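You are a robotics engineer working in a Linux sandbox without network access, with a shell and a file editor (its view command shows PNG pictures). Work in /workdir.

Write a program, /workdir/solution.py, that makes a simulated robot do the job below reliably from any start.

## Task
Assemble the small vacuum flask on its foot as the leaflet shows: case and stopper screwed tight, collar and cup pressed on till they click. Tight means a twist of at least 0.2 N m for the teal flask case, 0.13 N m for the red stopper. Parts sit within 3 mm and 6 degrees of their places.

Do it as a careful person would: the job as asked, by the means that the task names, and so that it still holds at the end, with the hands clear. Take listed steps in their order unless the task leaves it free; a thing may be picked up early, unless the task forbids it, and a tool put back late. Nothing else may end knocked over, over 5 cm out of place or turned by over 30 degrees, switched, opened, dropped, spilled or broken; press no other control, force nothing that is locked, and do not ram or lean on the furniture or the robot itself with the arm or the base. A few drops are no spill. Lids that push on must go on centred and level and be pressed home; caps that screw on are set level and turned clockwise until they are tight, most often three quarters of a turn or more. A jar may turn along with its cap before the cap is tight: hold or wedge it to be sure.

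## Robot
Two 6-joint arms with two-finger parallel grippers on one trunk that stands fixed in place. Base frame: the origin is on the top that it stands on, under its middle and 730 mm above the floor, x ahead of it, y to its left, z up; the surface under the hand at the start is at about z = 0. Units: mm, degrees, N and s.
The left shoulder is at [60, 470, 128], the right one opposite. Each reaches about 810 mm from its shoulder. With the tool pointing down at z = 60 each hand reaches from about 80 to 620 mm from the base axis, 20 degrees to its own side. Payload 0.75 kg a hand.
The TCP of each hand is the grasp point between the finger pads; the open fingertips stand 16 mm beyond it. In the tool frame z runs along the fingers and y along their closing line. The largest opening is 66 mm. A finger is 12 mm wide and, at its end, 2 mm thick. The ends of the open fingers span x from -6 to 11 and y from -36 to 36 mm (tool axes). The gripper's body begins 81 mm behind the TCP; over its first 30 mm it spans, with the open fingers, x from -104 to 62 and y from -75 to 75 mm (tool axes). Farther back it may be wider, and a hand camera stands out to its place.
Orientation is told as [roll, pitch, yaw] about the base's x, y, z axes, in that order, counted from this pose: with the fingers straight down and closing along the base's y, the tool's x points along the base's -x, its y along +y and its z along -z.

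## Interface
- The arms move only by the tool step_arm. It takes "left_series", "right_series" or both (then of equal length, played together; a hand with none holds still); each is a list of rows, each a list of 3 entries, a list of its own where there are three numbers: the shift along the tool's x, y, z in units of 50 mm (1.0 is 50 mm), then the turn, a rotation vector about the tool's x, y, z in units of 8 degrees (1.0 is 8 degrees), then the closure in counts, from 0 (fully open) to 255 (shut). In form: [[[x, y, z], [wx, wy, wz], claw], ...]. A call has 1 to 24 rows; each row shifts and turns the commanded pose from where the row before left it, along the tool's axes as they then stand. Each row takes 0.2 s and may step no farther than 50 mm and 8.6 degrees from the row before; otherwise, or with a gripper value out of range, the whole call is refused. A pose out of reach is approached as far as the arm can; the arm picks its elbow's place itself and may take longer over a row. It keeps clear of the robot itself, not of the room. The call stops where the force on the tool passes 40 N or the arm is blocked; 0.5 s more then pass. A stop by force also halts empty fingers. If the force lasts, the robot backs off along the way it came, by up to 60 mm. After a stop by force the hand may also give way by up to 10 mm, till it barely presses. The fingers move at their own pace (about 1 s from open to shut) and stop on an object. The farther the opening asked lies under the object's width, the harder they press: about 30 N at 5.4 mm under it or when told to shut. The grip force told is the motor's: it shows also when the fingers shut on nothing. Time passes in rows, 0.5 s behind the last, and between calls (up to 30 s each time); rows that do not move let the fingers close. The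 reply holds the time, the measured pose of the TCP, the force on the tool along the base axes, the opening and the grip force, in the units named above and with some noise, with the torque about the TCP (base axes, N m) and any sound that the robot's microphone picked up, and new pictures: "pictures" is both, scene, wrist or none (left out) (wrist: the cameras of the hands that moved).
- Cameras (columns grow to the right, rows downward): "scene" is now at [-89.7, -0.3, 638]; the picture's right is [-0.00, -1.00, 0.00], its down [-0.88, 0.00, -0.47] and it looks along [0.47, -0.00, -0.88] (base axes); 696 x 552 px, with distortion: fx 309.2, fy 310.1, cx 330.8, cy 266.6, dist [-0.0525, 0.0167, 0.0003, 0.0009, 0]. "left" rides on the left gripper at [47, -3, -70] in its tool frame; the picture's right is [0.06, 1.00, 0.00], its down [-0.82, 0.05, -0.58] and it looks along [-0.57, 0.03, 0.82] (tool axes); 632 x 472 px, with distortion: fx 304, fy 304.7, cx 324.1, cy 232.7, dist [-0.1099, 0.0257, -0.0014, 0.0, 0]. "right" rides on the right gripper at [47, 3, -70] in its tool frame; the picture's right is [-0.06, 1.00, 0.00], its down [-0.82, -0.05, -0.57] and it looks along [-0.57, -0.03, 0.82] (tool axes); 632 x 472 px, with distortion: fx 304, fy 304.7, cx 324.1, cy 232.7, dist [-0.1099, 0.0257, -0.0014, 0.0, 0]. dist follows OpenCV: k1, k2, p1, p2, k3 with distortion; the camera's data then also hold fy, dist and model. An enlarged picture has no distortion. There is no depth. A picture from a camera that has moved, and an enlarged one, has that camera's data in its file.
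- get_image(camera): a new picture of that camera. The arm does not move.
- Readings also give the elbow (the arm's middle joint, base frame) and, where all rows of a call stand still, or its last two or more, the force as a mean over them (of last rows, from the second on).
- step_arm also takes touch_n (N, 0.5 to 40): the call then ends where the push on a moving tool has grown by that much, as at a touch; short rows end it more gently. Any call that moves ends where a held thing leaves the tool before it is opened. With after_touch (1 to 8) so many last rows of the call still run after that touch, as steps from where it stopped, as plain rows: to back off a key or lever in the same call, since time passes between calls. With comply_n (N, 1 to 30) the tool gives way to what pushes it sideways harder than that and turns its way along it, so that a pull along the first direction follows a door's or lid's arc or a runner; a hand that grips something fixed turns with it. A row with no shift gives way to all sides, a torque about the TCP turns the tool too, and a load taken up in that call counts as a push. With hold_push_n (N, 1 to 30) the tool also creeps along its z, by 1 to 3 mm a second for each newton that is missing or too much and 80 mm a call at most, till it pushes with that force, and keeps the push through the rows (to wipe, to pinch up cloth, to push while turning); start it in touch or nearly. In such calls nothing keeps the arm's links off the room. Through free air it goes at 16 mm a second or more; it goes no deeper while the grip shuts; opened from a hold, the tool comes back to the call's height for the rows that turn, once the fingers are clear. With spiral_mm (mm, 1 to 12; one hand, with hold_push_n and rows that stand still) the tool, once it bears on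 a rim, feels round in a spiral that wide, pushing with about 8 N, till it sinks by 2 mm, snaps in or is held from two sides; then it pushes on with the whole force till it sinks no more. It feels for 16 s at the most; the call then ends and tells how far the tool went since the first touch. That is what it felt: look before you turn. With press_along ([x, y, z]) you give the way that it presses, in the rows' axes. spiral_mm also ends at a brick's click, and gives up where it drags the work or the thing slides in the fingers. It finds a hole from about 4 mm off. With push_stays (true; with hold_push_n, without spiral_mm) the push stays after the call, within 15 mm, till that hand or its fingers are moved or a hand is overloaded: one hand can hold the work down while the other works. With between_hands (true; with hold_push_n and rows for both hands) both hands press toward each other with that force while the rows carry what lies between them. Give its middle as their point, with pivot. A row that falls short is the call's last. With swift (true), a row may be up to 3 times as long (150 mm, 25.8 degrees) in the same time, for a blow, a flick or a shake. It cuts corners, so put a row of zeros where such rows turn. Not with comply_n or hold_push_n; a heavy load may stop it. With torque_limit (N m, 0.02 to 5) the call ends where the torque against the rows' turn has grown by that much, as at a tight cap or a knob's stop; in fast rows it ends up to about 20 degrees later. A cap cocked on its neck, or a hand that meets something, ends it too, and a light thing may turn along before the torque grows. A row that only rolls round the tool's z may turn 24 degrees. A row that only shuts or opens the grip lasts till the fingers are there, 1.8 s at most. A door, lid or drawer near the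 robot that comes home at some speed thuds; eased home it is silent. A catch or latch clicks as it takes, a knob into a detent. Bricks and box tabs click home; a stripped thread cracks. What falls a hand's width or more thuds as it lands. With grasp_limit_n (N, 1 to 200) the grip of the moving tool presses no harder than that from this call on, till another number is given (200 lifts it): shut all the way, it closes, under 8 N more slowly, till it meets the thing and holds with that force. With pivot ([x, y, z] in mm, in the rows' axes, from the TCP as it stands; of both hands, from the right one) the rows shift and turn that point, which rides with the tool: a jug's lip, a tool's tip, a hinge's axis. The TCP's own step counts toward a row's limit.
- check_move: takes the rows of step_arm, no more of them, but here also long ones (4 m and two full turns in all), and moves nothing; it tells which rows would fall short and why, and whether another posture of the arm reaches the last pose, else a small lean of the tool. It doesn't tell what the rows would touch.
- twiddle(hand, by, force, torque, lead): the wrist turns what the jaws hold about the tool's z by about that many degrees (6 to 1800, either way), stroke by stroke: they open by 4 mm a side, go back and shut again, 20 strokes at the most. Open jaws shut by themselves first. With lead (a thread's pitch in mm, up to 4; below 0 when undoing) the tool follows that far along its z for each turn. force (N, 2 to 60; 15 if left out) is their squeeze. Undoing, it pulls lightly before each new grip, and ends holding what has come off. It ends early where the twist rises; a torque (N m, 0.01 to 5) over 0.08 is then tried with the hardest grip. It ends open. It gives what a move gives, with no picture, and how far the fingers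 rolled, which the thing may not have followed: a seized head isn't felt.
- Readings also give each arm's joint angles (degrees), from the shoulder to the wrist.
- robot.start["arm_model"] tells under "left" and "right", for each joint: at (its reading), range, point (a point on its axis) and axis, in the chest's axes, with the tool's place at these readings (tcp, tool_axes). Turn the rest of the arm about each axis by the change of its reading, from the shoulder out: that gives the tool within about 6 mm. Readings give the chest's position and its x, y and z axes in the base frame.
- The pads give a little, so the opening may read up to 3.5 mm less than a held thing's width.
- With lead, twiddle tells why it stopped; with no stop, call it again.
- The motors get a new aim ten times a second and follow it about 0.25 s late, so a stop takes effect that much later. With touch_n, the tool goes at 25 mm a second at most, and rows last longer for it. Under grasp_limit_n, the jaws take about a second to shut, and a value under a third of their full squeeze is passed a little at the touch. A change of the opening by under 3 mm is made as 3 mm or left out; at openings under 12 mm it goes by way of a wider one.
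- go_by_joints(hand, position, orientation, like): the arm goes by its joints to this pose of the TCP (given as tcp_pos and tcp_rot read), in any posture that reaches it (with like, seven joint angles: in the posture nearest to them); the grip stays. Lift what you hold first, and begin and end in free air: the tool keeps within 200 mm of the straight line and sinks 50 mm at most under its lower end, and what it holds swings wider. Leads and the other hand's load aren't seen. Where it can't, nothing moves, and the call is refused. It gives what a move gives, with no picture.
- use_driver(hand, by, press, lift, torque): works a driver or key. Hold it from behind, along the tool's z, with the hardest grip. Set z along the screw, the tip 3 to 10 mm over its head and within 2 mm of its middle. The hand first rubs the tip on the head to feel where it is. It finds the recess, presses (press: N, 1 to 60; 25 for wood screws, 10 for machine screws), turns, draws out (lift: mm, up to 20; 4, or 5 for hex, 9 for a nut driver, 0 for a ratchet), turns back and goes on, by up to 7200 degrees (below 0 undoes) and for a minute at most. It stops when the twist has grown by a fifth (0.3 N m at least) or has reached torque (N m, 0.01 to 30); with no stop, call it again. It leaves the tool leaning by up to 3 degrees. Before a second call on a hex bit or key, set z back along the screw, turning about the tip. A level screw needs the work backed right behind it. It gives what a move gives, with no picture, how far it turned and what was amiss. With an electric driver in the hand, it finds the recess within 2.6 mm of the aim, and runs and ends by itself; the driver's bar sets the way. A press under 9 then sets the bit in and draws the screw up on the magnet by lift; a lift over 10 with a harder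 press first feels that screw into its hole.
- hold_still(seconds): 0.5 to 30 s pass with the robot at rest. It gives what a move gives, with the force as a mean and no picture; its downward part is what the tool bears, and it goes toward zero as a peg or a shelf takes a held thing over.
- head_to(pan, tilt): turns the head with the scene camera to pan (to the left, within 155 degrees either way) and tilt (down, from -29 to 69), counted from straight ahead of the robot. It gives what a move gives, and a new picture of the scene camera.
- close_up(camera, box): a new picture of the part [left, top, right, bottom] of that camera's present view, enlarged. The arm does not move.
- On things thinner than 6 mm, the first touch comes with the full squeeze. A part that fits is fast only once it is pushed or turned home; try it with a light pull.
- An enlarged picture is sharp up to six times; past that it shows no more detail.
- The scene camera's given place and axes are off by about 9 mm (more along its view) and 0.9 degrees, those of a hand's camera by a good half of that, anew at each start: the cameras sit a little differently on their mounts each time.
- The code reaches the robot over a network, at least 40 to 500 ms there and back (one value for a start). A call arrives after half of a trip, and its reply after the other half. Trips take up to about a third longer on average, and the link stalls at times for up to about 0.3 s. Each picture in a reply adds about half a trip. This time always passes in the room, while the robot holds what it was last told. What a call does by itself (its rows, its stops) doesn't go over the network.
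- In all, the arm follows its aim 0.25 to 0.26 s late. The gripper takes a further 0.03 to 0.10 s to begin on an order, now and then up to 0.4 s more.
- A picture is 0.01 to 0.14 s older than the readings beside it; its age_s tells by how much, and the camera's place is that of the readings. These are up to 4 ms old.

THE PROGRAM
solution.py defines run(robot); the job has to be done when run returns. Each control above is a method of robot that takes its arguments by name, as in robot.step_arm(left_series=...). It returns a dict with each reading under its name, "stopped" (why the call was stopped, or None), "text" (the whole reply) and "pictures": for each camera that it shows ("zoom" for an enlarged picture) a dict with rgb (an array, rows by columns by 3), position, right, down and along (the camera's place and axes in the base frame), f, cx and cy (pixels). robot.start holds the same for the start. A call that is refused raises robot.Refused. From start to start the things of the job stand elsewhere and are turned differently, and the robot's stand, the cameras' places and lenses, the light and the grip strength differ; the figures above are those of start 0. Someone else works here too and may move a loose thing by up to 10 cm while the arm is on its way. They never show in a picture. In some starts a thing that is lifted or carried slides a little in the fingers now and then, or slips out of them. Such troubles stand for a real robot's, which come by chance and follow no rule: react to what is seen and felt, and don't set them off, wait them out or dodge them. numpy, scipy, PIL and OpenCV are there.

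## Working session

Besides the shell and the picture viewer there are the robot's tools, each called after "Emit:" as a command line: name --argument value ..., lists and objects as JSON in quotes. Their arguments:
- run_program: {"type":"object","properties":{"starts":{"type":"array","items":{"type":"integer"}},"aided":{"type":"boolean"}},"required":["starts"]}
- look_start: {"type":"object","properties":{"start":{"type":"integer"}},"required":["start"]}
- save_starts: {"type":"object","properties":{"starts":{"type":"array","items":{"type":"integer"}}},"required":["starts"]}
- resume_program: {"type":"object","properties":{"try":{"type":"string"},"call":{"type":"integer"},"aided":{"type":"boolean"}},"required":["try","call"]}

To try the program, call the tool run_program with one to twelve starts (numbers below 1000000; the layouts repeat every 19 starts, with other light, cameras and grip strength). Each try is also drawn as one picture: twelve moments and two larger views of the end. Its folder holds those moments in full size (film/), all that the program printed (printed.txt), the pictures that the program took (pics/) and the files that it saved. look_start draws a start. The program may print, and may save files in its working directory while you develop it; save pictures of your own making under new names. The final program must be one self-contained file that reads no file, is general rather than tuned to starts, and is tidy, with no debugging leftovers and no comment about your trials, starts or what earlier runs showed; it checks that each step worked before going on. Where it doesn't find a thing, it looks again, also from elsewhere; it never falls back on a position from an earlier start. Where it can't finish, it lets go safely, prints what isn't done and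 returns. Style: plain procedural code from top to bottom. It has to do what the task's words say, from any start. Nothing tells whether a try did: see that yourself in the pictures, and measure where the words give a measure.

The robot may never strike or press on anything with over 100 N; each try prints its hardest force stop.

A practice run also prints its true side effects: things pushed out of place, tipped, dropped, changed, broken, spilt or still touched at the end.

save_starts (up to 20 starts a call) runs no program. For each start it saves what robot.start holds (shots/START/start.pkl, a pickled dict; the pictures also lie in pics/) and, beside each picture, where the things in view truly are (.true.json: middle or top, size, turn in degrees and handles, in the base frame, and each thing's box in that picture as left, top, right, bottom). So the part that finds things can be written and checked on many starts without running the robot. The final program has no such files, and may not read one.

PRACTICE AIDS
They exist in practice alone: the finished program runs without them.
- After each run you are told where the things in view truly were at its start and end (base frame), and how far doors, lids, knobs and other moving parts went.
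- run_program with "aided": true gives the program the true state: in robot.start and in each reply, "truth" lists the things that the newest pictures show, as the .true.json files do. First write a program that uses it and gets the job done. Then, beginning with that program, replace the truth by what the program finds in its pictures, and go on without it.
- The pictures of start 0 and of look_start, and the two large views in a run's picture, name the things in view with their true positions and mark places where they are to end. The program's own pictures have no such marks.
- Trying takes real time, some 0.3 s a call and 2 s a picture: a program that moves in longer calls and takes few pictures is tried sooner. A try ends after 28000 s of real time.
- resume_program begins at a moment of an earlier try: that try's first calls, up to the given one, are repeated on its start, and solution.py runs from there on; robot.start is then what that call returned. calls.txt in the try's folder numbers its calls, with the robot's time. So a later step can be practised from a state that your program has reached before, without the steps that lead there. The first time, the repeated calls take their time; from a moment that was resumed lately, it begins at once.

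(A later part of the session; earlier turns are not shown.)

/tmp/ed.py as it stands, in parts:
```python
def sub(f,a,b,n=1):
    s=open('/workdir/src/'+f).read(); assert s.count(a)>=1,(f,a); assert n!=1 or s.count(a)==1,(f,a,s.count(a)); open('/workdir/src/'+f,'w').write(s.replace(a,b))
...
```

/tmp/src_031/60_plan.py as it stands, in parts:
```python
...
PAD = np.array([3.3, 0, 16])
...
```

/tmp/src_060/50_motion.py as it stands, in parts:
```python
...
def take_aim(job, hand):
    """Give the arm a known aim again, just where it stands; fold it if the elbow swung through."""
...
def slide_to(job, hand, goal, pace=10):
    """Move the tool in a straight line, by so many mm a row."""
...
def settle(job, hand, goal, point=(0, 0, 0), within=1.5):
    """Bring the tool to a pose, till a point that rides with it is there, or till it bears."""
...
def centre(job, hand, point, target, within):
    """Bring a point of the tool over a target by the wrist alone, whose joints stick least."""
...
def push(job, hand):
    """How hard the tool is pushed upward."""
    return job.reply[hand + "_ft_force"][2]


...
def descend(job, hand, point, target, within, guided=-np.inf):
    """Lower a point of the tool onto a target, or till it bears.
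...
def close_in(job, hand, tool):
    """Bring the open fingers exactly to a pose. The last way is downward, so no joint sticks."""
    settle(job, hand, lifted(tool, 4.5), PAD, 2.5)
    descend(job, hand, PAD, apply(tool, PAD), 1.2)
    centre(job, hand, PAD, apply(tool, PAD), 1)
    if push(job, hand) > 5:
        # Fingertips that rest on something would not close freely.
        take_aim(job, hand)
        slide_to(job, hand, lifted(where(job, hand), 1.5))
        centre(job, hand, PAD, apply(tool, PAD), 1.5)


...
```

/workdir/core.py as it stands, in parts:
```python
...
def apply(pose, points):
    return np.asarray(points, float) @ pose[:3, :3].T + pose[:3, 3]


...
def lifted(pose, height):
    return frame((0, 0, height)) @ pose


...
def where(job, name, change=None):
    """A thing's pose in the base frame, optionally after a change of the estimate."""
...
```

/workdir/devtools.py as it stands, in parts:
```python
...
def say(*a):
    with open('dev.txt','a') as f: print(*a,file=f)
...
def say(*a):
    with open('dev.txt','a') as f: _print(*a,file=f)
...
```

```bash
cd /workdir && cat devtools.py
```

```text
# ======== development only
import pickle,time as _time
np.set_printoptions(precision=2,suppress=True,linewidth=200)
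TRUE={'cushion':'black liner cushion','liner':'silvered glass liner','ring':'orange shoulder ring','seal':'white mouth seal','case':'teal flask case','collar':'cream pouring collar','stopper':'red stopper','cup':'cream cup','foot':'flask foot'}
def say(*a):
    with open('dev.txt','a') as f: print(*a,file=f)
def truth_of(reply,name):
    t=reply.get('truth') or []
    if isinstance(t,dict): t=t.get('things',t)
    for x in t:
        if x['name']==TRUE.get(name,name): return x
def overlay(job,picture,name,fit,tag):
    im=cv2.resize(picture['rgb'],None,fx=2,fy=2,interpolation=cv2.INTER_CUBIC)
    poses={o:where(job,o) for o in (*HANDS,*job.pose)}
    for pose,col in((poses[name],(255,0,255)),(fit.pose,(0,255,0))):
        poses[name]=pose;P,T=visible_edges(job,picture['viewer'],name,poses)
        for u in project(picture,apply(inv(poses[picture['viewer']])@pose,P)):
            if abs(u).max()<5000: cv2.circle(im,(int(round(u[0]*2+.5)),int(round(u[1]*2+.5))),1,col,-1)
    if not picture['viewer'].startswith('scene'): im=np.ascontiguousarray(im[::-1,::-1])
    cv2.putText(im,tag,(10,30),0,.9,(255,255,0),2);return im
def state_of(job):
    d={k:v for k,v in vars(job).items() if k not in('robot','reply')}
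    d['lens']={h:{k:v for k,v in p.items() if k not in('rgb','smooth','ridges')} for h,p in d.get('lens',{}).items()};return d
_measure=measure;_match=match;LOUD=[0];COUNT=[0];CALLS=[0]
def match(job,picture,name):
    fit=_match(job,picture,name)
    if not LOUD[0] or picture['viewer'].startswith('scene') and picture['f']==750: return fit
    COUNT[0]+=1
    tag=f"{COUNT[0]:03d}@{CALLS[0]} {picture['viewer'][:5]} {name} share {fit.share:.2f} n {fit.count} surprise {fit.surprise:.1f}"
    t=truth_of(job.reply,name);tr=''
    if t and name in HEIGHT: tr=f"est-true {middle(name,fit.pose)-t['centre']} tilt {angle(fit.pose[:3,2],(0,0,1)):.1f}/{t['tilt']}"
    if fit.count==0: return fit
    say('   ',tag,'step',fit.step,'sd',np.sqrt((fit.slope@job.cover@fit.slope.T).diagonal()[:3]),tr)
    if SAVE:
        cv2.imwrite(f'm{COUNT[0]:03d}_{name}.jpg',overlay(job,picture,name,fit,tag)[...,::-1],[cv2.IMWRITE_JPEG_QUALITY,80])
        pickle.dump((name,{k:v for k,v in picture.items() if k not in('smooth','ridges')},state_of(job),fit.pose,job.reply.get('truth')),open(f'm{COUNT[0]:03d}_{name}.pkl','wb'))
    return fit
SAVE=True
def measure(job,picture,name):
    LOUD[0]=1;r=_measure(job,picture,name);LOUD[0]=0;return r
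def held_at(job,h):
    for n in PARTS:
        if job.parent.get(n)==h and 'foot' in job.pose and norm(where(job,n)[:2,3]-where(job,'foot')[:2,3])<15 and SEAT[n][0] in job.pose:
            return f"seat+{(where(job,n)-seat_of(job,n))[:3,3].round(1)} {angle(where(job,n)[:3,2],(0,0,1)):.1f}deg"
    return where(job,h)[:3,3].round(1)
_act=act;_enl=enlarged
def enlarged(job,camera,box):
    CALLS[0]+=1;return _enl(job,camera,box)
def act(job,control,**k):
    try: r=_act(job,control,**k)
    except job.robot.Refused as e:
        say('REFUSED',control,e);raise
    except RuntimeError:
        CALLS[0]+=1;say('LOST',CALLS[0],job.reply['stopped'],job.reply.get('heard'),[(h,where(job,h)[:3,3].round(),job.opening[h]) for h in HANDS]);raise
    CALLS[0]+=1
    if 'pictures' not in k or r['stopped']:
        h=k.get('hand') or ('left' if 'left_series' in k else 'right')
        opts={a:(len(b) if a.endswith('series') else b) for a,b in k.items() if a not in('position','orientation','like','hand')}
        extra=[l for l in r['text'].split('\n') if not l.startswith(('left_','right_','time_s','chest','head pan','left joints allow','right joints allow')) and l.strip()]
        say(f"  #{CALLS[0]} {r['time_s']:.1f}s {control} {h[0]} {opts} at {held_at(job,h)} F {r[h+'_ft_force']} open {r[h+'_opening']} grip {r[h+'_grip_force']}",r['stopped'] or '',' | '.join(extra)[:400])
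    return r
def brief(r):
    if isinstance(r,SimpleNamespace): return ' '.join(f'{k}={v:.1f}' if isinstance(v,float) else f'{k}={v}' for k,v in vars(r).items() if k!='tool')
    if isinstance(r,tuple): return [brief(x) for x in r]
    if isinstance(r,np.ndarray) and r.shape==(4,4): return f'{r[:3,3].round()} axis {r[:3,2].round(2)}'
    return r
def _traced(name):
    f=globals()[name]
    def g(job,*a,**k):
        say(f'> {name}',*[x for x in a if isinstance(x,(str,int,float,list))]);t=_time.process_time()
        r=f(job,*a,**k)
        say(f'< {name}',brief(r),f'cpu {_time.process_time()-t:.1f}')
        if name in SNAP: pickle.dump(state_of(job),open(f'state{CALLS[0]:03d}.pkl','wb'))
        return r
    globals()[name]=g
SNAP=('survey',)
for _n in('survey','calibrate','drag','straighten','way_to_seat','way_to_table','from_above','from_beside','hold_collar','pick','screw','tighten','press_home','mount','lower','lay_out','insert','inspect','hunt','seen_closely'):
    if _n in globals(): _traced(_n)
def resumed(robot):
    import base64,zlib
    job=SimpleNamespace(**pickle.loads(zlib.decompress(base64.b64decode(STATE))),robot=robot,reply=robot.start);CALLS[0]=STATE_CALL
    return job
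def tr(job,hand,part):
    r=job.reply;t=[truth_of(r,n) for n in(part,'foot')]
    say('     j6',job.joints[hand][5].round(1),'tcp',where(job,hand)[:3,3].round(1),'tilt',angle(where(job,hand)[:3,2],(0,0,-1)).round(1),'F',r[hand+'_ft_force'],'T',r[hand+'_torque'],[(x['centre'],x['yaw'],x['tilt']) for x in t if x],r['stopped'] or '')

_print=print
def say(*a):
    with open('dev.txt','a') as f: _print(*a,file=f)
def print(*a):
    say('!!',*a);_print(f'#{CALLS[0]}',*a)
    import sys,traceback
    if sys.exc_info()[0] not in(None,RuntimeError): _print(traceback.format_exc()[-900:])
_is_seated=is_seated
def is_seated(job,part,height):
    r=_is_seated(job,part,height);t=truth_of(job.reply,part)
    if on_stack(job,part,where(job,part)): say('SEATED',part,height,r,(where(job,part)-seat_of(job,part))[:3,3].round(1),round(angle(where(job,part)[:3,2],(0,0,1)),1),t and (t['centre'],t['tilt']))
    return r
_turn_down=turn_down
def turn_down(job,hand,rows,pace,torque):
    r=_turn_down(job,hand,rows,pace,torque)
    t={n:truth_of(job.reply,n) for n in('stopper','collar','case','foot')}
    say('   TURN',r,'j6',job.joints[hand][5].round(1),'T',job.reply[hand+'_torque'],'helper',job.reply[other_hand(hand)+'_ft_force'],where(job,other_hand(hand))[2,3].round(1),[(n,x['centre'][2],x['yaw']) for n,x in t.items() if x])
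    return r
_spin=spin
def spin(job,name,turn):
    _spin(job,name,turn);x=where(job,name)[:3,:3]@HANDLE[2]*[1,1,0] if tilt_of(where(job,name))<20 else [0,0]
    say('   SPIN',turn,'handle heading',np.degrees(np.arctan2(x[1],x[0])).round(1))
```

```bash
cd /workdir && sed -n '855,925p;1085,1125p' runs/061_start92/dev.txt | cut -c1-330
```

```text
  #641 1043.0s step_arm r {'right_series': 10, 'hold_push_n': 3, 'press_along': [-0.9993363701999323, 0.03559556825716777, -0.007731411001405588], 'push_stays': True} at [248.8  70.6 181.7] F [-1.2, -0.4, 3.9] open 47.2 grip 19.0  
< hold_collar None cpu 0.5
> screw 20 8
  #642 1043.9s step_arm l {'left_series': 2} at [251.1 469.8 279.2] F [1.1, -0.2, 0.3] open 49.8 grip 0.1  
  #643 1047.7s step_arm l {'left_series': 16} at [247.7  79.6 274.6] F [-1.8, 4.5, -2.6] open 49.8 grip 0.1  
    161@644 left  stopper share 0.65 n 208 surprise 1.4 step [-1.45 -2.06 -0.61  0.02 -0.2  -0.04] sd [2.24 2.19 0.83] 
  #645 1049.9s step_arm l {'left_series': 3} at [244.3  78.  249.9] F [2.9, -4.2, 1.8] open 49.8 grip 0.1  
    162@646 left  stopper share 0.71 n 198 surprise 1.1 step [ 0.51  0.17 -0.48  1.02 -0.91 -0.13] sd [0.77 0.77 0.8 ] 
  #647 1056.0s step_arm l {'left_series': 22} at [242.9  78.9 250.2] F [0.5, -0.1, -0.2] open 49.8 grip 0.0  
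    163@648 left  foot share 0.81 n 124 surprise 0.8 step [-0.55 -0.01 -0.6   0.    0.08 -0.02] sd [1.01 0.93 0.44] 
    164@648 left  stopper share 0.59 n 208 surprise 1.4 step [ 0.06 -0.11 -0.31  0.85 -0.05  0.06] sd [0.86 0.84 3.08] 
  #649 1058.2s step_arm l {'left_series': 2} at [243.7  76.8 233.1] F [0.3, -0.5, 1.4] open 49.8 grip 0.1  
  #650 1059.1s step_arm l {'left_series': 1} at [242.8  76.5 230.4] F [0.9, -0.8, 0.8] open 49.8 grip 0.0  
  #651 1060.0s step_arm l {'left_series': 1} at [243.5  75.4 225.3] F [0.6, -1.7, 1.9] open 49.8 grip 0.0  
  #652 1061.6s step_arm l {'left_series': 2, 'grasp_limit_n': 20} at [243.7  76.  224.4] F [2.3, -1.5, 6.9] open 36.5 grip 19.0  
  #653 1063.0s step_arm l {'left_series': 20, 'hold_push_n': 3, 'torque_limit': 0.22} at [243.6  76.1 224.4] F [0.2, 1.7, -1.6] open 36.5 grip 18.8 stopped in row 3 (left hand): the torque grew by the amount asked; the commanded pose is now the measured one stopped in row 3 (left hand): the torque grew by the amount asked; the c
   TURN True j6 150.8 T [-0.09, 0.04, -0.13] helper [-0.9, -0.3, 6.3] 181.7 []
  #654 1070.3s step_arm l {'left_series': 20, 'hold_push_n': 3, 'torque_limit': 0.22} at [244.1  76.9 223.8] F [-1.6, 0.3, 0.1] open 36.5 grip 19.1  
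   TURN False j6 132.4 T [-0.31, -0.2, 0.09] helper [-0.1, 2.4, 6.1] 181.9 []
  #655 1071.1s go_by_joints l {} at [244.1  76.9 223.8] F [0.0, -2.8, -0.2] open 36.5 grip 18.4  
  #656 1072.3s step_arm l {'left_series': 2} at [244.   76.9 223.8] F [0.3, -0.6, -0.3] open 50.5 grip 0.1  
  #657 1073.3s step_arm l {'left_series': 2} at [244.   76.9 243. ] F [-2.2, 4.7, -2.5] open 50.5 grip 0.0  
  #658 1074.7s step_arm l {'left_series': 4} at [244.   76.7 243.4] F [-0.2, 0.9, -0.8] open 50.5 grip 0.2  
    165@659 left  foot share 0.78 n 123 surprise 0.4 step [ 0.07  0.   -0.39  0.    0.   -0.  ] sd [0.86 0.8  0.43] 
    166@659 left  stopper share 0.60 n 209 surprise 1.6 step [ 0.36  0.91 -0.3   0.6   0.04  0.08] sd [0.61 0.67 3.1 ] 
  #660 1076.7s step_arm l {'left_series': 2} at [244.4  75.7 233.8] F [0.6, -0.4, 2.1] open 50.5 grip 0.0  
  #661 1077.5s step_arm l {'left_series': 1} at [244.3  76.1 232. ] F [0.3, -1.2, 1.5] open 50.5 grip 0.0  
  #662 1078.3s step_arm l {'left_series': 1} at [244.3  76.2 225.2] F [1.1, -3.2, 2.3] open 50.5 grip 0.2  
  #663 1079.8s step_arm l {'left_series': 2, 'grasp_limit_n': 20} at [244.2  76.3 224.8] F [1.8, -3.2, 2.6] open 36.5 grip 19.2  
  #664 1081.1s step_arm l {'left_series': 20, 'hold_push_n': 3, 'torque_limit': 0.22} at [244.4  76.3 224.8] F [0.2, 1.0, -1.2] open 36.5 grip 18.7 stopped in row 3 (left hand): the torque grew by the amount asked; the commanded pose is now the measured one stopped in row 3 (left hand): the torque grew by the amount asked; the c
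   TURN True j6 151.7 T [-0.08, -0.05, -0.17] helper [0.6, 1.6, 4.9] 181.8 []
  #665 1088.9s step_arm l {'left_series': 20, 'hold_push_n': 3, 'torque_limit': 0.22} at [244.9  76.3 224.4] F [2.1, -1.0, 11.8] open 36.5 grip 18.8  
   TURN False j6 133.4 T [0.22, 0.22, 0.09] helper [-0.3, -1.5, 4.2] 181.8 []
  #666 1089.7s go_by_joints l {} at [244.8  76.2 224.5] F [-0.3, 1.8, 1.0] open 36.5 grip 18.8  
  #667 1090.9s step_arm l {'left_series': 2} at [244.8  76.1 224.6] F [0.0, 0.5, -0.9] open 50.5 grip 0.1  
  #668 1091.8s step_arm l {'left_series': 2} at [244.5  76.9 243.3] F [-1.5, 3.9, -1.5] open 50.5 grip 0.0  
  #669 1093.2s step_arm l {'left_series': 4} at [244.7  76.2 244. ] F [-0.6, 1.3, -0.7] open 50.5 grip 0.1  
    167@670 left  foot share 0.77 n 122 surprise 0.6 step [-0.29  0.12 -0.5   0.02  0.05 -0.01] sd [0.85 0.79 0.43] 
    168@670 left  stopper share 0.69 n 178 surprise 1.0 step [ 0.52  0.09 -0.45  0.22  0.05  0.03] sd [0.59 0.64 3.09] 
  #671 1095.3s step_arm l {'left_series': 2} at [245.8  76.  234. ] F [0.7, -1.5, 1.5] open 50.5 grip 0.0  
  #672 1096.1s step_arm l {'left_series': 1} at [245.7  75.8 230.2] F [-0.2, 0.0, 1.7] open 50.5 grip 0.0  
  #673 1097.0s step_arm l {'left_series': 1} at [242.8  76.6 227.8] F [0.2, 0.7, 1.6] open 50.5 grip 0.1  
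  #674 1097.8s step_arm l {'left_series': 1} at [244.1  77.7 227.9] F [-0.5, -0.1, -0.1] open 50.5 grip 0.1  
  #675 1098.6s step_arm l {'left_series': 1} at [244.9  75.4 227.2] F [0.4, -0.5, 1.7] open 50.5 grip 0.1  
  #676 1099.4s step_arm l {'left_series': 1} at [245.   75.6 224.4] F [1.2, -2.5, 2.2] open 50.5 grip 0.0  
  #677 1100.9s step_arm l {'left_series': 2, 'grasp_limit_n': 20} at [244.8  75.7 222.9] F [0.6, -1.3, 2.7] open 36.5 grip 18.9  
  #678 1102.0s step_arm l {'left_series': 20, 'hold_push_n': 3, 'torque_limit': 0.22} at [244.7  75.7 222.9] F [-0.6, 1.5, -4.1] open 36.5 grip 19.0 stopped in row 3 (left hand): the torque grew by the amount asked; the commanded pose is now the measured one stopped in row 3 (left hand): the torque grew by the amount asked; the 
   TURN True j6 155.5 T [-0.11, -0.11, -0.15] helper [0.4, 2.2, 5.2] 182.0 []
  #679 1109.4s step_arm l {'left_series': 20, 'hold_push_n': 3, 'torque_limit': 0.22} at [244.8  76.  222.6] F [-0.4, -1.1, 8.0] open 36.5 grip 18.7  
   TURN False j6 137.6 T [0.07, 0.15, 0.1] helper [0.6, -1.8, 4.4] 181.9 []
  #680 1110.2s go_by_joints l {} at [244.8  75.9 222.6] F [-0.9, 1.8, 0.4] open 36.5 grip 19.1  
  #681 1111.4s step_arm l {'left_series': 2} at [244.8  75.9 222.8] F [-0.5, 1.0, 0.4] open 50.5 grip 0.1  
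  #682 1112.3s step_arm l {'left_series': 2} at [244.3  76.8 242.3] F [-2.4, 4.8, -3.4] open 50.5 grip 0.1  
  #683 1113.5s step_arm l {'left_series': 3} at [244.7  76.4 242.5] F [-2.1, 5.0, -2.7] open 50.5 grip 0.0  
    169@684 left  foot share 0.86 n 118 surprise 0.5 step [-0.26 -0.12 -0.37 -0.01  0.04 -0.  ] sd [0.81 0.75 0.43] 
    170@684 left  stopper share 0.74 n 178 surprise 0.6 step [ 0.3   0.21  0.12  0.03 -0.07 -0.01] sd [0.59 0.64 3.09] 
  #685 1115.5s step_arm l {'left_series': 2} at [244.9  75.7 231.6] F [1.7, -3.6, 2.1] open 50.5 grip 0.1  
  #686 1116.3s step_arm l {'left_series': 1} at [244.6  75.8 230.7] F [1.5, -3.5, 2.2] open 50.5 grip 0.1  
  #687 1117.1s step_arm l {'left_series': 1} at [244.5  76.1 226.5] F [1.7, -4.1, 0.2] open 50.5 grip 0.0  
  #688 1118.7s step_arm l {'left_series': 2, 'grasp_limit_n': 20} at [245.   76.  225.8] F [2.9, -4.5, 4.7] open 36.5 grip 17.6  
  #689 1119.8s step_arm l {'left_series': 20, 'hold_push_n': 3, 'torque_limit': 0.22} at [245.   76.1 225.9] F [-0.1, 2.5, -0.3] open 36.5 grip 18.0 stopped in row 3 (left hand): the torque grew by the amount asked; the commanded pose is now the measured one stopped in row 3 (left hand): the torque grew by the amount asked; the 
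   TURN True j6 155.7 T [-0.09, -0.12, -0.14] helper [1.2, 1.9, 5.6] 182.1 []
  #690 1126.7s step_arm l {'left_series': 20, 'hold_push_n': 3, 'torque_limit': 0.22} at [244.7  76.2 225.7] F [-1.1, 0.9, 0.7] open 36.5 grip 18.2  
   TURN False j6 137.3 T [-0.12, 0.0, 0.1] helper [-0.1, -0.6, 4.6] 182.1 []
  #691 1127.5s go_by_joints l {} at [244.7  76.2 225.7] F [0.9, 0.9, -0.1] open 36.5 grip 17.7  
  #692 1128.7s step_arm l {'left_series': 2} at [244.5  76.1 225.9] F [-1.6, 0.8, -0.6] open 50.5 grip 0.0  
  #693 1129.7s step_arm l {'left_series': 2} at [243.9  76.6 242.3] F [-2.8, 3.5, -2.6] open 50.5 grip 0.1  
  #694 1131.0s step_arm l {'left_series': 4} at [243.9  76.5 242.9] F [-0.8, 1.8, -0.8] open 50.5 grip 0.0  
    171@695 left  foot share 0.81 n 124 surprise 0.7 step [ 0.25 -0.35 -0.16 -0.04 -0.02  0.  ] sd [0.81 0.75 0.43] 
    172@695 left  stopper share 0.71 n 181 surprise 0.4 step [-0.24 -0.04  0.15  0.04  0.01  0.01] sd [0.58 0.64 3.08] 
  #696 1133.0s step_arm l {'left_series': 2} at [244.5  75.8 235.3] F [0.2, -0.5, 1.3] open 50.5 grip 0.0  
  #821 1341.1s step_arm r {'right_series': 10, 'hold_push_n': 3, 'press_along': [-0.999877371786816, 0.014896406282776156, -0.00483099043134765], 'push_stays': True} at [248.9  71.9 185.7] F [0.6, -0.2, 3.9] open 46.0 grip 18.9  
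< hold_collar None cpu 0.5
> screw 20 8
  #822 1342.1s step_arm l {'left_series': 2} at [250.2 470.1 278.7] F [0.9, -0.1, -0.5] open 50.0 grip 0.0  
  #823 1345.9s step_arm l {'left_series': 16} at [246.8  80.4 276.9] F [-2.5, 3.3, -2.6] open 50.0 grip 0.1  
    192@824 left  stopper share 0.69 n 209 surprise 1.1 step [ 0.3  -0.47 -0.68 -1.62 -1.13 -0.12] sd [2.36 2.31 0.97] 
  #825 1348.0s step_arm l {'left_series': 3} at [244.3  78.7 250.4] F [2.9, -4.5, 1.6] open 50.0 grip 0.1  
    193@826 left  stopper share 0.73 n 178 surprise 0.8 step [-0.09  0.24  0.03  0.56  0.05 -0.02] sd [0.47 0.5  0.69] 
  #827 1354.0s step_arm l {'left_series': 22} at [243.4  78.6 249.7] F [1.4, -1.3, 0.2] open 50.0 grip 0.1  
    194@828 left  foot share 0.77 n 108 surprise 0.6 step [-0.29 -0.2  -0.4  -0.02  0.04 -0.  ] sd [0.99 0.91 0.44] 
    195@828 left  stopper share 0.63 n 205 surprise 0.6 step [0.22 0.01 0.2  0.23 0.14 0.02] sd [0.84 0.81 3.07] 
  #829 1356.0s step_arm l {'left_series': 2} at [243.5  78.5 235.1] F [0.0, -0.8, 1.8] open 50.0 grip 0.1  
  #830 1356.7s step_arm l {'left_series': 1} at [245.7  78.1 231.7] F [0.7, -1.7, 2.1] open 50.0 grip 0.0  
  #831 1357.5s step_arm l {'left_series': 1} at [245.6  77.8 229.6] F [0.4, -1.4, 0.4] open 50.0 grip 0.0  
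  #832 1358.3s step_arm l {'left_series': 1} at [245.8  77.3 228.2] F [0.1, -1.2, 1.6] open 50.0 grip 0.1  
  #833 1359.1s step_arm l {'left_series': 1} at [245.6  77.8 225.7] F [0.2, -1.6, 2.7] open 50.0 grip 0.1  
  #834 1360.7s step_arm l {'left_series': 2, 'grasp_limit_n': 20} at [245.7  77.  224.3] F [0.6, -1.6, 5.9] open 36.5 grip 20.2  
  #835 1361.6s step_arm l {'left_series': 20, 'hold_push_n': 3, 'torque_limit': 0.22} at [245.6  76.5 224.5] F [0.0, 0.5, 0.2] open 36.8 grip 19.5 stopped in row 3 (left hand): the torque grew by the amount asked; the commanded pose is now the measured one stopped in row 3 (left hand): the torque grew by the amount asked; the co
   TURN True j6 157.5 T [-0.11, -0.06, -0.26] helper [1.1, 0.0, 6.0] 185.5 []
  #836 1363.2s step_arm l {'left_series': 20, 'hold_push_n': 3, 'torque_limit': 0.22} at [245.8  76.5 224.4] F [-0.1, 1.1, 0.6] open 36.8 grip 19.8 stopped in row 5 (left hand): the torque grew by the amount asked; the commanded pose is now the measured one stopped in row 5 (left hand): the torque grew by the amount asked; the c
   TURN True j6 156.3 T [-0.03, 0.04, -0.12] helper [0.3, 0.3, 7.6] 185.4 []
  #837 1364.0s go_by_joints l {} at [245.7  76.5 224.5] F [0.2, 1.7, -1.6] open 36.8 grip 19.7  
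  #838 1365.2s step_arm l {'left_series': 2} at [245.6  76.4 224.6] F [-0.2, 0.7, 0.0] open 50.8 grip 0.1  
  #839 1366.2s step_arm l {'left_series': 2} at [245.5  76.7 242. ] F [-2.8, 4.2, -2.7] open 50.8 grip 0.0  
  #840 1367.5s step_arm l {'left_series': 3} at [244.4  76.6 271.9] F [-2.0, 5.2, -3.2] open 50.8 grip 0.1  
< screw True cpu 0.7
  #841 1368.7s step_arm r {'right_series': 2} at [248.8  72.  183.4] F [0.2, 1.1, 0.6] open 66.0 grip 0.1  
  #842 1370.3s step_arm r {'right_series': 5} at [268.7  34.6 169.7] F [2.4, 3.7, -2.0] open 66.0 grip 0.0  
> inspect left stopper 0
    196@843 left  foot share 0.95 n 175 surprise 1.1 step [ 0.15  0.32 -1.07  0.03 -0.01 -0.  ] sd [0.54 0.51 0.41] 
    197@843 left  stopper share 0.65 n 176 surprise 1.7 step [-0.11  0.56  2.04 -0.32  0.02  0.01] sd [1.01 0.9  1.11] 
SEATED stopper 0 True [-0.1  0.4  1.3] 0.3 None
< inspect None cpu 0.3
< tighten None cpu 3.3
< mount None cpu 3.5
  #844 1375.1s step_arm l {'left_series': 16} at [251.3 468.1 280.4] F [1.3, -0.7, 1.5] open 50.8 grip 0.1  
  #845 1375.9s go_by_joints r {} at [268.2  33.5 170.3] F [-0.3, -1.3, -0.4] open 66.0 grip 0.0  
  #846 1380.3s step_arm r {'right_series': 19} at [ 250.7 -470.9  280.2] F [2.9, 0.4, 1.3] open 66.0 grip 0.0  
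> survey
< survey None cpu 0.2
> mount cup
```

```bash
cd /workdir && for d in runs/05[4-9]_* runs/06*; do echo "$d: $(grep -A60 '> screw 20 8' $d/dev.txt | grep -E 'stopped in row|TURN' | sed -E 's/.*stopped in row ([0-9]+).*/r\1/; s/ *TURN (True|False) j6 ([-0-9.]+) T \[[^,]*, [^,]*, ([-0-9.]+)\].*/\1(\2,\3)/' | head -12 | tr '\n' ' ')"; done
```

```text
runs/054_start53: r3 True(152.5,-0.28) r5 True(152.0,0.01) 
runs/055_start73: r4 True(147.6,-0.19) r5 True(145.6,-0.11) 
runs/055_start80: r3 True(150.7,-0.26) r5 True(149.4,-0.18) 
runs/055_start84: r3 True(-158.3,-0.3) r5 True(-157.1,-0.19) 
runs/056_start55: r3 True(-149.4,-0.23) r5 True(-148.2,-0.19) 
runs/056_start71: r3 True(157.8,-0.24) r5 True(156.6,-0.04) 
runs/056_start75: r3 True(156.3,-0.26) r5 True(154.8,-0.16) 
runs/056_start78: r3 True(156.2,-0.25) r5 True(154.9,-0.11) 
runs/056_start83: r3 True(154.2,-0.24) r5 True(153.0,-0.09) 
runs/056_start95: r3 True(158.6,-0.29) r5 True(156.9,0.01) 
runs/057_start58: r3 True(-154.8,-0.23) r5 True(-153.5,-0.22) 
runs/057_start60: r5 True(47.1,-0.24) r5 True(45.9,-0.12) 
runs/057_start62: r3 True(-158.7,-0.25) r5 True(-157.9,-0.11) r2 True(-158.2,-0.28) r5 True(-157.1,-0.06) 
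runs/057_start66: r3 True(-158.2,-0.26) r5 True(-156.8,-0.22) 
runs/057_start67: r3 True(-153.7,-0.29) r5 True(-152.6,-0.04) 
runs/057_start68: r3 True(155.9,-0.27) r5 True(154.8,-0.16) 
runs/057_start69: r3 True(158.8,-0.24) r5 True(157.5,-0.17) 
runs/057_start70: r3 True(-154.8,-0.25) r5 True(-153.6,-0.12) 
runs/057_start82: r3 True(156.1,-0.28) r5 True(155.0,-0.17) 
runs/058_start72: r3 True(153.0,-0.22) r5 True(152.1,0.0) 
runs/058_start74: r3 True(-151.5,-0.26) r5 True(-150.3,-0.1) 
runs/058_start77: r3 True(-157.4,-0.27) r5 True(-156.1,-0.09) 
runs/058_start79: r20 True(64.1,-0.18) r5 True(62.6,-0.21) 
runs/058_start81: r3 True(-155.3,-0.26) r5 True(-153.8,-0.09) 
runs/058_start85: r3 True(-152.0,-0.25) r5 True(-150.7,-0.07) 
runs/058_start86: 
runs/058_start87: r3 True(153.9,-0.24) r5 True(152.6,-0.07) 
runs/058_start88: r3 True(153.7,-0.25) r5 True(152.3,-0.17) 
runs/058_start89: r3 True(-156.4,-0.27) r5 True(-155.4,-0.12) 
runs/059_start86: 
runs/059_start90: 
runs/060_start86: r3 True(-157.7,-0.24) r5 True(-156.8,-0.04) 
runs/060_start90: r2 True(159.1,-0.23) r5 True(158.0,-0.08) 
runs/061_start100: r3 True(-155.5,-0.27) r5 True(-154.4,-0.13) 
runs/061_start101: r3 True(157.3,-0.25) r5 True(156.3,-0.08) r7 
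runs/061_start102: r3 True(156.2,-0.28) r5 True(154.9,-0.16) 
runs/061_start103: r3 True(-157.6,-0.25) r5 True(-156.4,-0.15) 
runs/061_start91: r3 True(156.5,-0.23) r5 True(155.5,-0.21) 
runs/061_start92: r3 True(150.8,-0.13) False(132.4,0.09) r3 True(151.7,-0.17) False(133.4,0.09) r3 True(155.5,-0.15) False(137.6,0.1) r3 True(155.7,-0.14) r3 
runs/061_start93: r3 True(-156.9,-0.23) r5 True(-155.9,-0.17) 
runs/061_start94: r3 True(158.3,-0.22) r5 True(156.9,0.01) 
runs/061_start96: r3 True(-159.0,-0.25) r5 True(-157.8,-0.11) 
runs/061_start97: r3 True(152.6,-0.26) r5 True(151.3,-0.15) 
runs/061_start98: r3 True(157.9,-0.27) r5 True(157.0,-0.08) 
runs/061_start99: r5 True(141.4,-0.26) r5 True(140.1,-0.18) 
```

```bash
cd /workdir && sed -n '836,856p' runs/061_start92/dev.txt | cut -c1-250; for d in runs/05[4-9]_* runs/06*; do echo "$d: $(grep -B3 '< hold_collar' $d/dev.txt | grep -oE 'at \[[^]]*\] F \[[^]]*\] open [0-9.]+' | sed -E 's/at \[ *[-0-9.]+ +[-0-9.]+ +([-0-9.]+) *\] F \[[^,]*, [^,]*, ([-0-9.]+)\] open/z\1 F\2 o/' | tr '\n' '|')"; done
```

```text
  #625 1022.6s step_arm l {'left_series': 21} at [253.3 468.7 280. ] F [3.2, -1.3, 1.7] open 49.8 grip 0.0  
> hold_collar right
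> from_beside right collar 11
< from_beside part=collar tilt=-90 opening=66 back=55 cost=0.5 hand=right turn=300 cpu 0.1
  #626 1023.8s step_arm r {'right_series': 2} at [ 249.1 -468.3  276.4] F [0.4, 0.4, 0.2] open 65.5 grip 0.1  
  #627 1028.1s step_arm r {'right_series': 18} at [282.1  26.7 185.8] F [-2.5, -2.8, 0.2] open 65.5 grip 0.1  
    159@628 right collar share 0.76 n 165 surprise 2.1 step [-0.45 -0.48 -1.75 -0.05 -0.08  0.02] sd [2.13 2.05 0.87] 
  #629 1030.2s step_arm r {'right_series': 3} at [270.3  43.3 193.5] F [-2.6, -2.4, -0.3] open 65.5 grip 0.0  
  #630 1031.0s step_arm r {'right_series': 1} at [268.5  43.6 192.4] F [2.0, 2.7, -1.2] open 65.5 grip 0.1  
  #631 1031.7s step_arm r {'right_series': 1} at [267.1  42.6 190.3] F [2.3, 2.0, -0.5] open 65.5 grip 0.0  
    160@632 right collar share 0.88 n 133 surprise 1.6 step [-0.25  0.49  0.15  0.07  0.03  0.02] sd [0.42 0.54 0.27] 
  #633 1034.1s step_arm r {'right_series': 4} at [252.1  68.8 192.2] F [-2.3, -3.1, 0.4] open 65.5 grip 0.2  
  #634 1034.8s step_arm r {'right_series': 1} at [252.5  72.8 200.7] F [-2.2, -3.6, 0.0] open 65.5 grip 0.0  
  #635 1035.7s step_arm r {'right_series': 1} at [251.3  73.  200.1] F [1.5, 1.1, 0.0] open 65.5 grip 0.0  
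  #636 1036.5s step_arm r {'right_series': 1} at [249.7  70.9 196. ] F [2.7, 2.4, 0.9] open 65.5 grip 0.0  
  #637 1037.2s step_arm r {'right_series': 1} at [250.3  71.9 183.9] F [0.8, 1.3, 0.6] open 65.5 grip 0.2  
  #638 1038.0s step_arm r {'right_series': 1} at [250.5  71.7 183. ] F [0.2, 1.1, 1.4] open 65.5 grip 0.1  
  #639 1038.8s step_arm r {'right_series': 1} at [249.3  71.2 182.5] F [0.7, 0.5, -0.5] open 65.5 grip 0.1  
  #640 1040.4s step_arm r {'right_series': 2, 'grasp_limit_n': 20} at [248.9  70.6 181.7] F [1.0, 0.0, 2.7] open 47.2 grip 18.9  
  #641 1043.0s step_arm r {'right_series': 10, 'hold_push_n': 3, 'press_along': [-0.9993363701999323, 0.03559556825716777, -0.007731411001405588], 'push_stays': True} at [248.8  70.6 181.7] F [-1.2, -0.4, 3.9] open 47.2 grip 19.0  
< hold_collar None cpu 0.5
runs/054_start53: z191.4 F1.2 o 65.5|z191.3 F1.8 o 47.2|z191.2 F4.8 o 47.2|
runs/055_start73: z190.1 F0.4 o 65.8|z188.2 F2.1 o 46.5|z188. F4.9 o 46.5|
runs/055_start80: z191.2 F0.5 o 66.0|z190.4 F2.6 o 47.2|z190.3 F3.8 o 47.2|
runs/055_start84: z190.3 F1.3 o 66.0|z189.1 F1.8 o 46.2|z189. F4.7 o 46.2|
runs/056_start55: z189.4 F1.2 o 65.9|z188.7 F2.3 o 46.4|z188.7 F4.4 o 46.4|
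runs/056_start71: z191. F0.2 o 65.5|z190.7 F1.8 o 46.4|z190.6 F6.0 o 46.4|
runs/056_start75: z190.3 F1.3 o 66.0|z189.9 F2.0 o 46.5|z189.8 F4.1 o 46.5|
runs/056_start78: z190.6 F0.7 o 65.5|z189.8 F2.0 o 46.5|z189.5 F4.4 o 46.5|
runs/056_start83: z191.2 F1.5 o 65.6|z190.4 F2.2 o 46.5|z190.3 F4.5 o 46.5|
runs/056_start95: z191.9 F1.3 o 65.9|z191.9 F0.0 o 47.4|z192. F4.5 o 47.4|
runs/057_start58: z190.6 F0.4 o 66.0|z190.3 F1.9 o 46.5|z190.2 F3.2 o 46.5|
runs/057_start60: z191.1 F2.3 o 65.6|z191. F1.9 o 46.7|z191. F4.1 o 46.7|
runs/057_start62: z191.7 F0.7 o 65.9|z191. F2.4 o 46.8|z190.9 F3.7 o 46.8|z190.7 F1.5 o 65.7|z187.8 F3.7 o 46.3|z187.8 F3.0 o 46.3|
runs/057_start66: z190. F0.9 o 65.9|z190.2 F2.6 o 46.7|z190. F3.4 o 46.7|
runs/057_start67: z191. F1.3 o 66.0|z190. F2.4 o 46.4|z189.9 F3.3 o 46.4|
runs/057_start68: z190.7 F1.1 o 65.4|z188.3 F0.3 o 46.8|z188.2 F4.7 o 46.8|
runs/057_start69: z190.8 F1.0 o 65.5|z190.4 F0.7 o 46.5|z190.1 F5.3 o 46.5|
runs/057_start70: z190.4 F0.3 o 65.9|z191.2 F2.5 o 47.2|z191.1 F3.8 o 47.2|
runs/057_start82: z191.9 F1.9 o 65.8|z191.5 F1.8 o 47.6|z191.5 F4.8 o 47.6|
runs/058_start72: z189.2 F0.7 o 65.6|z189.2 F-0.5 o 46.8|z189. F5.5 o 46.8|
runs/058_start74: z192.2 F1.1 o 66.0|z191.8 F2.3 o 47.5|z191.7 F4.5 o 47.5|
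runs/058_start77: z187.4 F1.4 o 65.9|z186.9 F1.6 o 46.2|z186.7 F5.5 o 46.2|
runs/058_start79: z188.8 F0.9 o 66.0|z188.1 F2.5 o 46.4|z188. F3.6 o 46.4|
runs/058_start81: z191.5 F1.1 o 65.8|z190.8 F2.6 o 46.7|z190.8 F4.0 o 46.7|
runs/058_start85: z188.7 F0.4 o 65.7|z188.4 F2.9 o 46.4|z188.6 F4.0 o 46.4|
runs/058_start86: 
runs/058_start87: z192.3 F1.1 o 65.5|z191.8 F1.9 o 47.6|z191.7 F4.6 o 47.6|
runs/058_start88: z191. F0.3 o 65.9|z190.8 F1.7 o 46.9|z190.7 F4.1 o 46.9|
runs/058_start89: z190. F0.5 o 66.0|z189.4 F1.3 o 46.9|z189.3 F3.6 o 46.9|
runs/059_start86: 
runs/059_start90: 
runs/060_start86: z191.4 F0.9 o 65.9|z190.3 F3.6 o 46.4|z190.3 F4.0 o 46.4|
runs/060_start90: z191.6 F1.6 o 65.5|z190.5 F2.9 o 47.2|z190.4 F4.6 o 47.2|
runs/061_start100: z190.7 F1.3 o 66.0|z189.8 F2.2 o 47.4|z189.8 F3.8 o 47.4|
runs/061_start101: z190.7 F1.0 o 65.8|z189.8 F1.4 o 47.0|z189.7 F3.8 o 47.0|
runs/061_start102: z191.4 F1.0 o 65.6|z189.3 F2.1 o 47.0|z189.3 F3.4 o 47.0|
runs/061_start103: z191.5 F1.4 o 66.0|z188.7 F1.9 o 47.1|z188.6 F4.9 o 47.1|
runs/061_start91: z190.8 F1.5 o 65.7|z190. F2.4 o 46.2|z189.9 F3.8 o 46.2|
runs/061_start92: z182.5 F-0.5 o 65.5|z181.7 F2.7 o 47.2|z181.7 F3.9 o 47.2|z187.1 F1.5 o 66.0|z185.8 F1.7 o 46.0|z185.7 F3.9 o 46.0|
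runs/061_start93: z191.2 F1.8 o 65.8|z190.9 F1.5 o 47.3|z190.8 F5.3 o 47.3|
runs/061_start94: z190.4 F1.7 o 65.5|z189.9 F2.3 o 46.4|z190. F3.8 o 46.4|
runs/061_start96: z190.9 F1.6 o 65.9|z189.3 F1.9 o 47.1|z189.2 F3.9 o 47.1|
runs/061_start97: z191.2 F1.1 o 66.0|z189.9 F2.8 o 46.2|z189.8 F3.9 o 46.2|
runs/061_start98: z191.3 F0.5 o 66.0|z191. F2.3 o 46.6|z191. F4.2 o 46.6|
runs/061_start99: z190.9 F0.6 o 66.0|z189.5 F2.3 o 47.1|z189.4 F3.7 o 47.1|
```

```bash
cd /workdir && grep -n -B32 -A14 "sits askew" runs/061_start100/dev.txt | cut -c1-230
```

```text
73-  #65 161.0s step_arm r {'right_series': 1} at seat+[-0.8  0.4 22.1] 0.2deg F [-1.3, -2.6, -0.8] open 38.8 grip 4.1  
74-> lower right cushion 14.3 1.2
75-  #66 161.9s step_arm r {'right_series': 1} at seat+[-0.1  1.8 22.6] 0.1deg F [0.1, -0.6, 0.3] open 38.8 grip 3.9  
76-  #67 162.8s step_arm r {'right_series': 1} at seat+[-1.6 -0.9 21. ] 0.8deg F [-1.0, -1.9, -0.2] open 38.8 grip 4.1  
77-  #68 163.7s step_arm r {'right_series': 1} at seat+[ 0.  -1.5 21.3] 1.0deg F [-0.4, -1.2, 0.4] open 38.8 grip 3.8  
78-  #69 164.6s step_arm r {'right_series': 1} at seat+[ 0.5  1.2 21.5] 0.5deg F [0.2, 0.4, 0.1] open 38.8 grip 4.2  
79-  #70 165.4s step_arm r {'right_series': 1} at seat+[-0.5  0.4 21.1] 0.5deg F [1.2, 0.0, 0.7] open 38.8 grip 3.6  
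80-  #71 166.3s step_arm r {'right_series': 1} at seat+[-1.1 -0.7 19.8] 0.7deg F [0.2, -0.2, 0.3] open 38.8 grip 4.6  
81-  #72 167.2s step_arm r {'right_series': 1} at seat+[-0.9 -0.4 18.6] 0.6deg F [0.5, 1.8, 1.3] open 38.8 grip 4.5  
82-  #73 168.1s step_arm r {'right_series': 1} at seat+[-1.1 -0.9 15.2] 0.5deg F [-0.4, 0.0, 1.1] open 38.8 grip 4.3  
83-  #74 169.0s step_arm r {'right_series': 1} at seat+[-0.6 -1.  13.7] 0.6deg F [-0.5, -0.2, 0.7] open 38.8 grip 4.1  
84-  #75 169.8s step_arm r {'right_series': 1} at seat+[-0.3 -1.  11.7] 0.8deg F [0.7, 0.7, 1.8] open 38.8 grip 4.3  
85-< lower 11.727807902694398 cpu 0.0
86-    019@76 right cushion share 0.77 n 281 surprise 0.3 step [ 0.12  0.3  -0.43  0.04 -0.02 -0.  ] sd [0.17 0.31 0.45] 
87-    020@76 right foot share 0.77 n 252 surprise 1.5 step [-0.13  0.28  0.03 -0.03 -0.01  0.03] sd [0.2  0.22 0.35] 
88-> lower right cushion 10.8 0.8
89-< lower 11.141239702241919 cpu 0.0
90-  #77 172.6s step_arm r {'right_series': 1} at seat+[ 0.3 -0.3 10.7] 0.8deg F [-0.3, -0.2, 0.3] open 38.8 grip 3.8  
91-> lower right cushion -1 1.2
92-  #78 173.5s step_arm r {'right_series': 1} at seat+[-0.7 -0.5  7.2] 0.7deg F [-0.4, 1.0, 1.7] open 38.8 grip 3.8  
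93-  #79 174.3s step_arm r {'right_series': 1} at seat+[-0.3 -0.6  5.1] 0.8deg F [1.9, 3.2, 3.7] open 39.1 grip 4.0  
94-  #80 175.2s step_arm r {'right_series': 1} at seat+[-0.1 -0.6  2.5] 0.9deg F [2.5, 3.3, 5.1] open 39.1 grip 4.1  
95-  #81 176.1s step_arm r {'right_series': 1} at seat+[-0.2 -0.6  1.6] 0.9deg F [-1.1, -0.7, 7.4] open 38.8 grip 4.5  
96-  #82 176.9s step_arm r {'right_series': 1} at seat+[ 0.  -0.2  1.3] 1.0deg F [-1.3, -1.2, 11.1] open 38.8 grip 4.5  
97-< lower 1.3150397943129875 cpu 0.0
98-  #83 177.8s go_by_joints r {} at seat+[ 0.1 -0.   1.5] 1.1deg F [1.1, 0.2, 2.7] open 38.8 grip 4.1  
99-  #84 179.1s step_arm r {'right_series': 2} at [297.4 -71.7  46.2] F [-0.3, 0.1, 0.1] open 58.0 grip 0.1  
100-  #85 180.8s step_arm r {'right_series': 5} at [292.2 -78.6  88.8] F [-0.1, 0.3, -1.7] open 58.0 grip 0.0  
101-> inspect right cushion 0
102-    021@86 right foot share 0.80 n 363 surprise 0.5 step [-0.11 -0.01 -0.11  0.01  0.02 -0.01] sd [0.28 0.3  0.32] 
103-    022@86 right cushion share 0.74 n 308 surprise 1.7 step [-0.74 -1.51  3.9  -9.59  3.59  0.  ] sd [3.08 3.08 4.13] 
104-SEATED cushion 0 False [-0.7 -1.4  3.7] 10.2 None
105:!! Trouble: the cushion sits askew.
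106-  #87 186.1s step_arm r {'right_series': 17} at [ 250.6 -469.4  279.5] F [2.5, 0.3, 1.6] open 58.0 grip 0.1  
107-> survey
108-< survey None cpu 0.4
109-> mount cushion
110-SEATED cushion 0 False [-0.5 -1.2  3.3] 10.1 None
111-> way_to_seat cushion
112-< way_to_seat part=cushion tilt=10 width=40 shut=0 opening=58 back=42 cost=0.5 hand=right turn=70 cpu 2.0
113-> pick
114-  #92 190.5s step_arm r {'right_series': 2} at [ 249.4 -470.   279.4] F [2.6, 0.3, 0.8] open 58.0 grip 0.1  
115-  #93 194.8s step_arm r {'right_series': 18} at [299.9 -68.8  94.1] F [-1.8, -3.2, -0.6] open 58.0 grip 0.0  
116-    023@94 right cushion share 0.74 n 305 surprise 0.8 step [-0.35 -0.22  0.71 -0.2  -0.12  0.01] sd [2.14 2.13 0.72] 
117-  #95 197.2s step_arm r {'right_series': 3} at [296.1 -65.9  71.4] F [1.4, 0.7, 1.5] open 58.0 grip 0.1  
118-    024@96 right cushion share 0.75 n 306 surprise 0.8 step [-0.06 -0.07  0.32 -0.17 -0.11  0.01] sd [0.27 0.38 0.55] 
119-  #97 199.5s step_arm r {'right_series': 2} at [296.1 -67.4  53.2] F [0.4, 0.1, 0.8] open 58.0 grip 0.0  
```

```bash
cd /workdir && sed -n '633,641p' runs/061_start92/calls.txt | cut -c1-420; sed -n '1068,1086p' runs/061_start92/dev.txt | cut -c1-200
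```

```text
633 1034.1 s step_arm
634 1034.8 s step_arm
635 1035.7 s step_arm
636 1036.5 s step_arm
637 1037.2 s step_arm
638 1038.0 s step_arm
639 1038.8 s step_arm
640 1040.4 s step_arm
641 1043.0 s step_arm
  #807 1321.8s step_arm l {'left_series': 17} at [252.1 469.  280.1] F [2.6, -0.4, 1.5] open 50.0 grip 0.0  
> hold_collar right
> from_beside right collar 11
< from_beside part=collar tilt=-90 opening=66 back=55 cost=0.5 hand=right turn=300 cpu 0.1
  #808 1323.3s step_arm r {'right_series': 2} at [ 249.5 -471.1  277.7] F [0.0, -0.3, 1.2] open 66.0 grip 0.1  
  #809 1327.5s step_arm r {'right_series': 18} at [281.   21.7 188. ] F [-3.5, -2.0, 0.4] open 66.0 grip 0.1  
    190@810 right collar share 0.85 n 143 surprise 1.5 step [-0.27 -0.29 -1.18 -0.08 -0.06  0.01] sd [2.16 2.07 0.81] 
  #811 1329.6s step_arm r {'right_series': 3} at [268.2  43.8 188.3] F [-1.6, -2.6, 0.1] open 66.0 grip 0.0  
  #812 1330.4s step_arm r {'right_series': 1} at [265.5  42.6 186.5] F [2.8, 2.7, -1.6] open 66.0 grip 0.1  
  #813 1331.2s step_arm r {'right_series': 1} at [265.8  40.4 186.6] F [1.8, 0.4, -1.6] open 66.0 grip 0.0  
  #814 1332.1s step_arm r {'right_series': 1} at [266.5  40.8 191.5] F [0.0, 0.0, -2.3] open 66.0 grip 0.1  
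    191@815 right collar share 0.95 n 124 surprise 2.1 step [-0.05  0.51  0.31  0.04  0.    0.04] sd [0.42 0.54 0.29] 
  #816 1334.4s step_arm r {'right_series': 4} at [251.7  69.5 200.5] F [-2.6, -3.7, -0.1] open 66.0 grip 0.1  
  #817 1335.2s step_arm r {'right_series': 1} at [251.2  71.2 194.7] F [-1.0, -1.0, 0.4] open 66.0 grip 0.0  
  #818 1336.0s step_arm r {'right_series': 1} at [248.8  70.7 191.7] F [-2.3, -1.6, -0.1] open 66.0 grip 0.0  
  #819 1336.7s step_arm r {'right_series': 1} at [248.9  71.4 187.1] F [-0.7, -0.2, 1.5] open 66.0 grip 0.1  
  #820 1338.5s step_arm r {'right_series': 2, 'grasp_limit_n': 20} at [248.9  71.7 185.8] F [0.8, 0.8, 1.7] open 46.0 grip 18.8  
  #821 1341.1s step_arm r {'right_series': 10, 'hold_push_n': 3, 'press_along': [-0.999877371786816, 0.014896406282776156, -0.00483099043134765], 'push_stays': True} at [248.9  71.9 185.7] F [0.6, -0.
< hold_collar None cpu 0.5
```

```bash
cd /workdir && python3 - <<'E'
exec(open('/tmp/ed.py').read())
sub('50_motion.py','''    settle(job, hand, lifted(tool, 4.5), PAD, 2.5)
    descend(job, hand, PAD, apply(tool, PAD), 1.2)
    centre(job, hand, PAD, apply(tool, PAD), 1)
    if push(job, hand) > 5:
        # Fingertips that rest on something would not close freely.
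        take_aim(job, hand)
        slide_to(job, hand, lifted(where(job, hand), 1.5))
        centre(job, hand, PAD, apply(tool, PAD), 1.5)
''','''    target = apply(tool, PAD)
    for _ in range(3):
        settle(job, hand, lifted(tool, 4.5), PAD, 2.5)
        descend(job, hand, PAD, target, 1.2)
        centre(job, hand, PAD, target, 1)
        if apply(where(job, hand), PAD)[2] > target[2] - 3.5:
            break
    if push(job, hand) > 5:
        # Fingertips that rest on something would not close freely.
        take_aim(job, hand)
        slide_to(job, hand, lifted(where(job, hand), 1.5))
        centre(job, hand, PAD, target, 1.5)
''')
E
cat >> devtools.py <<'E'
_close_in=close_in
def close_in(job,hand,tool):
    c=CALLS[0];_close_in(job,hand,tool)
    say('   CLOSE',job.grasp.part,hand,(apply(where(job,hand),PAD)-apply(tool,PAD)).round(1),'calls',CALLS[0]-c)
E
./build.sh devtools.py; tail -c 300 src/50_motion.py | cat -A | tail -6; head -c 200 src/60_plan.py; df -h /workdir | tail -1; du -sh runs
```

```text
$
def set_jaws(job, hand, opening, **options):$
    job.claw[hand] = int(np.clip(255 * (1 - opening / 66), 0, 255))$
    send_rows(job, hand, [np.zeros(6)] * 2, **options)$
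$
$
# ---------------------------------------------------------------- keeping clear

@lru_cache(maxsize=None)
def hand_points(opening):
    """Points on the gripper's faces in the tool frame, and which a/dev/vda        252G   18G   64G  22% /
17G	runs
```

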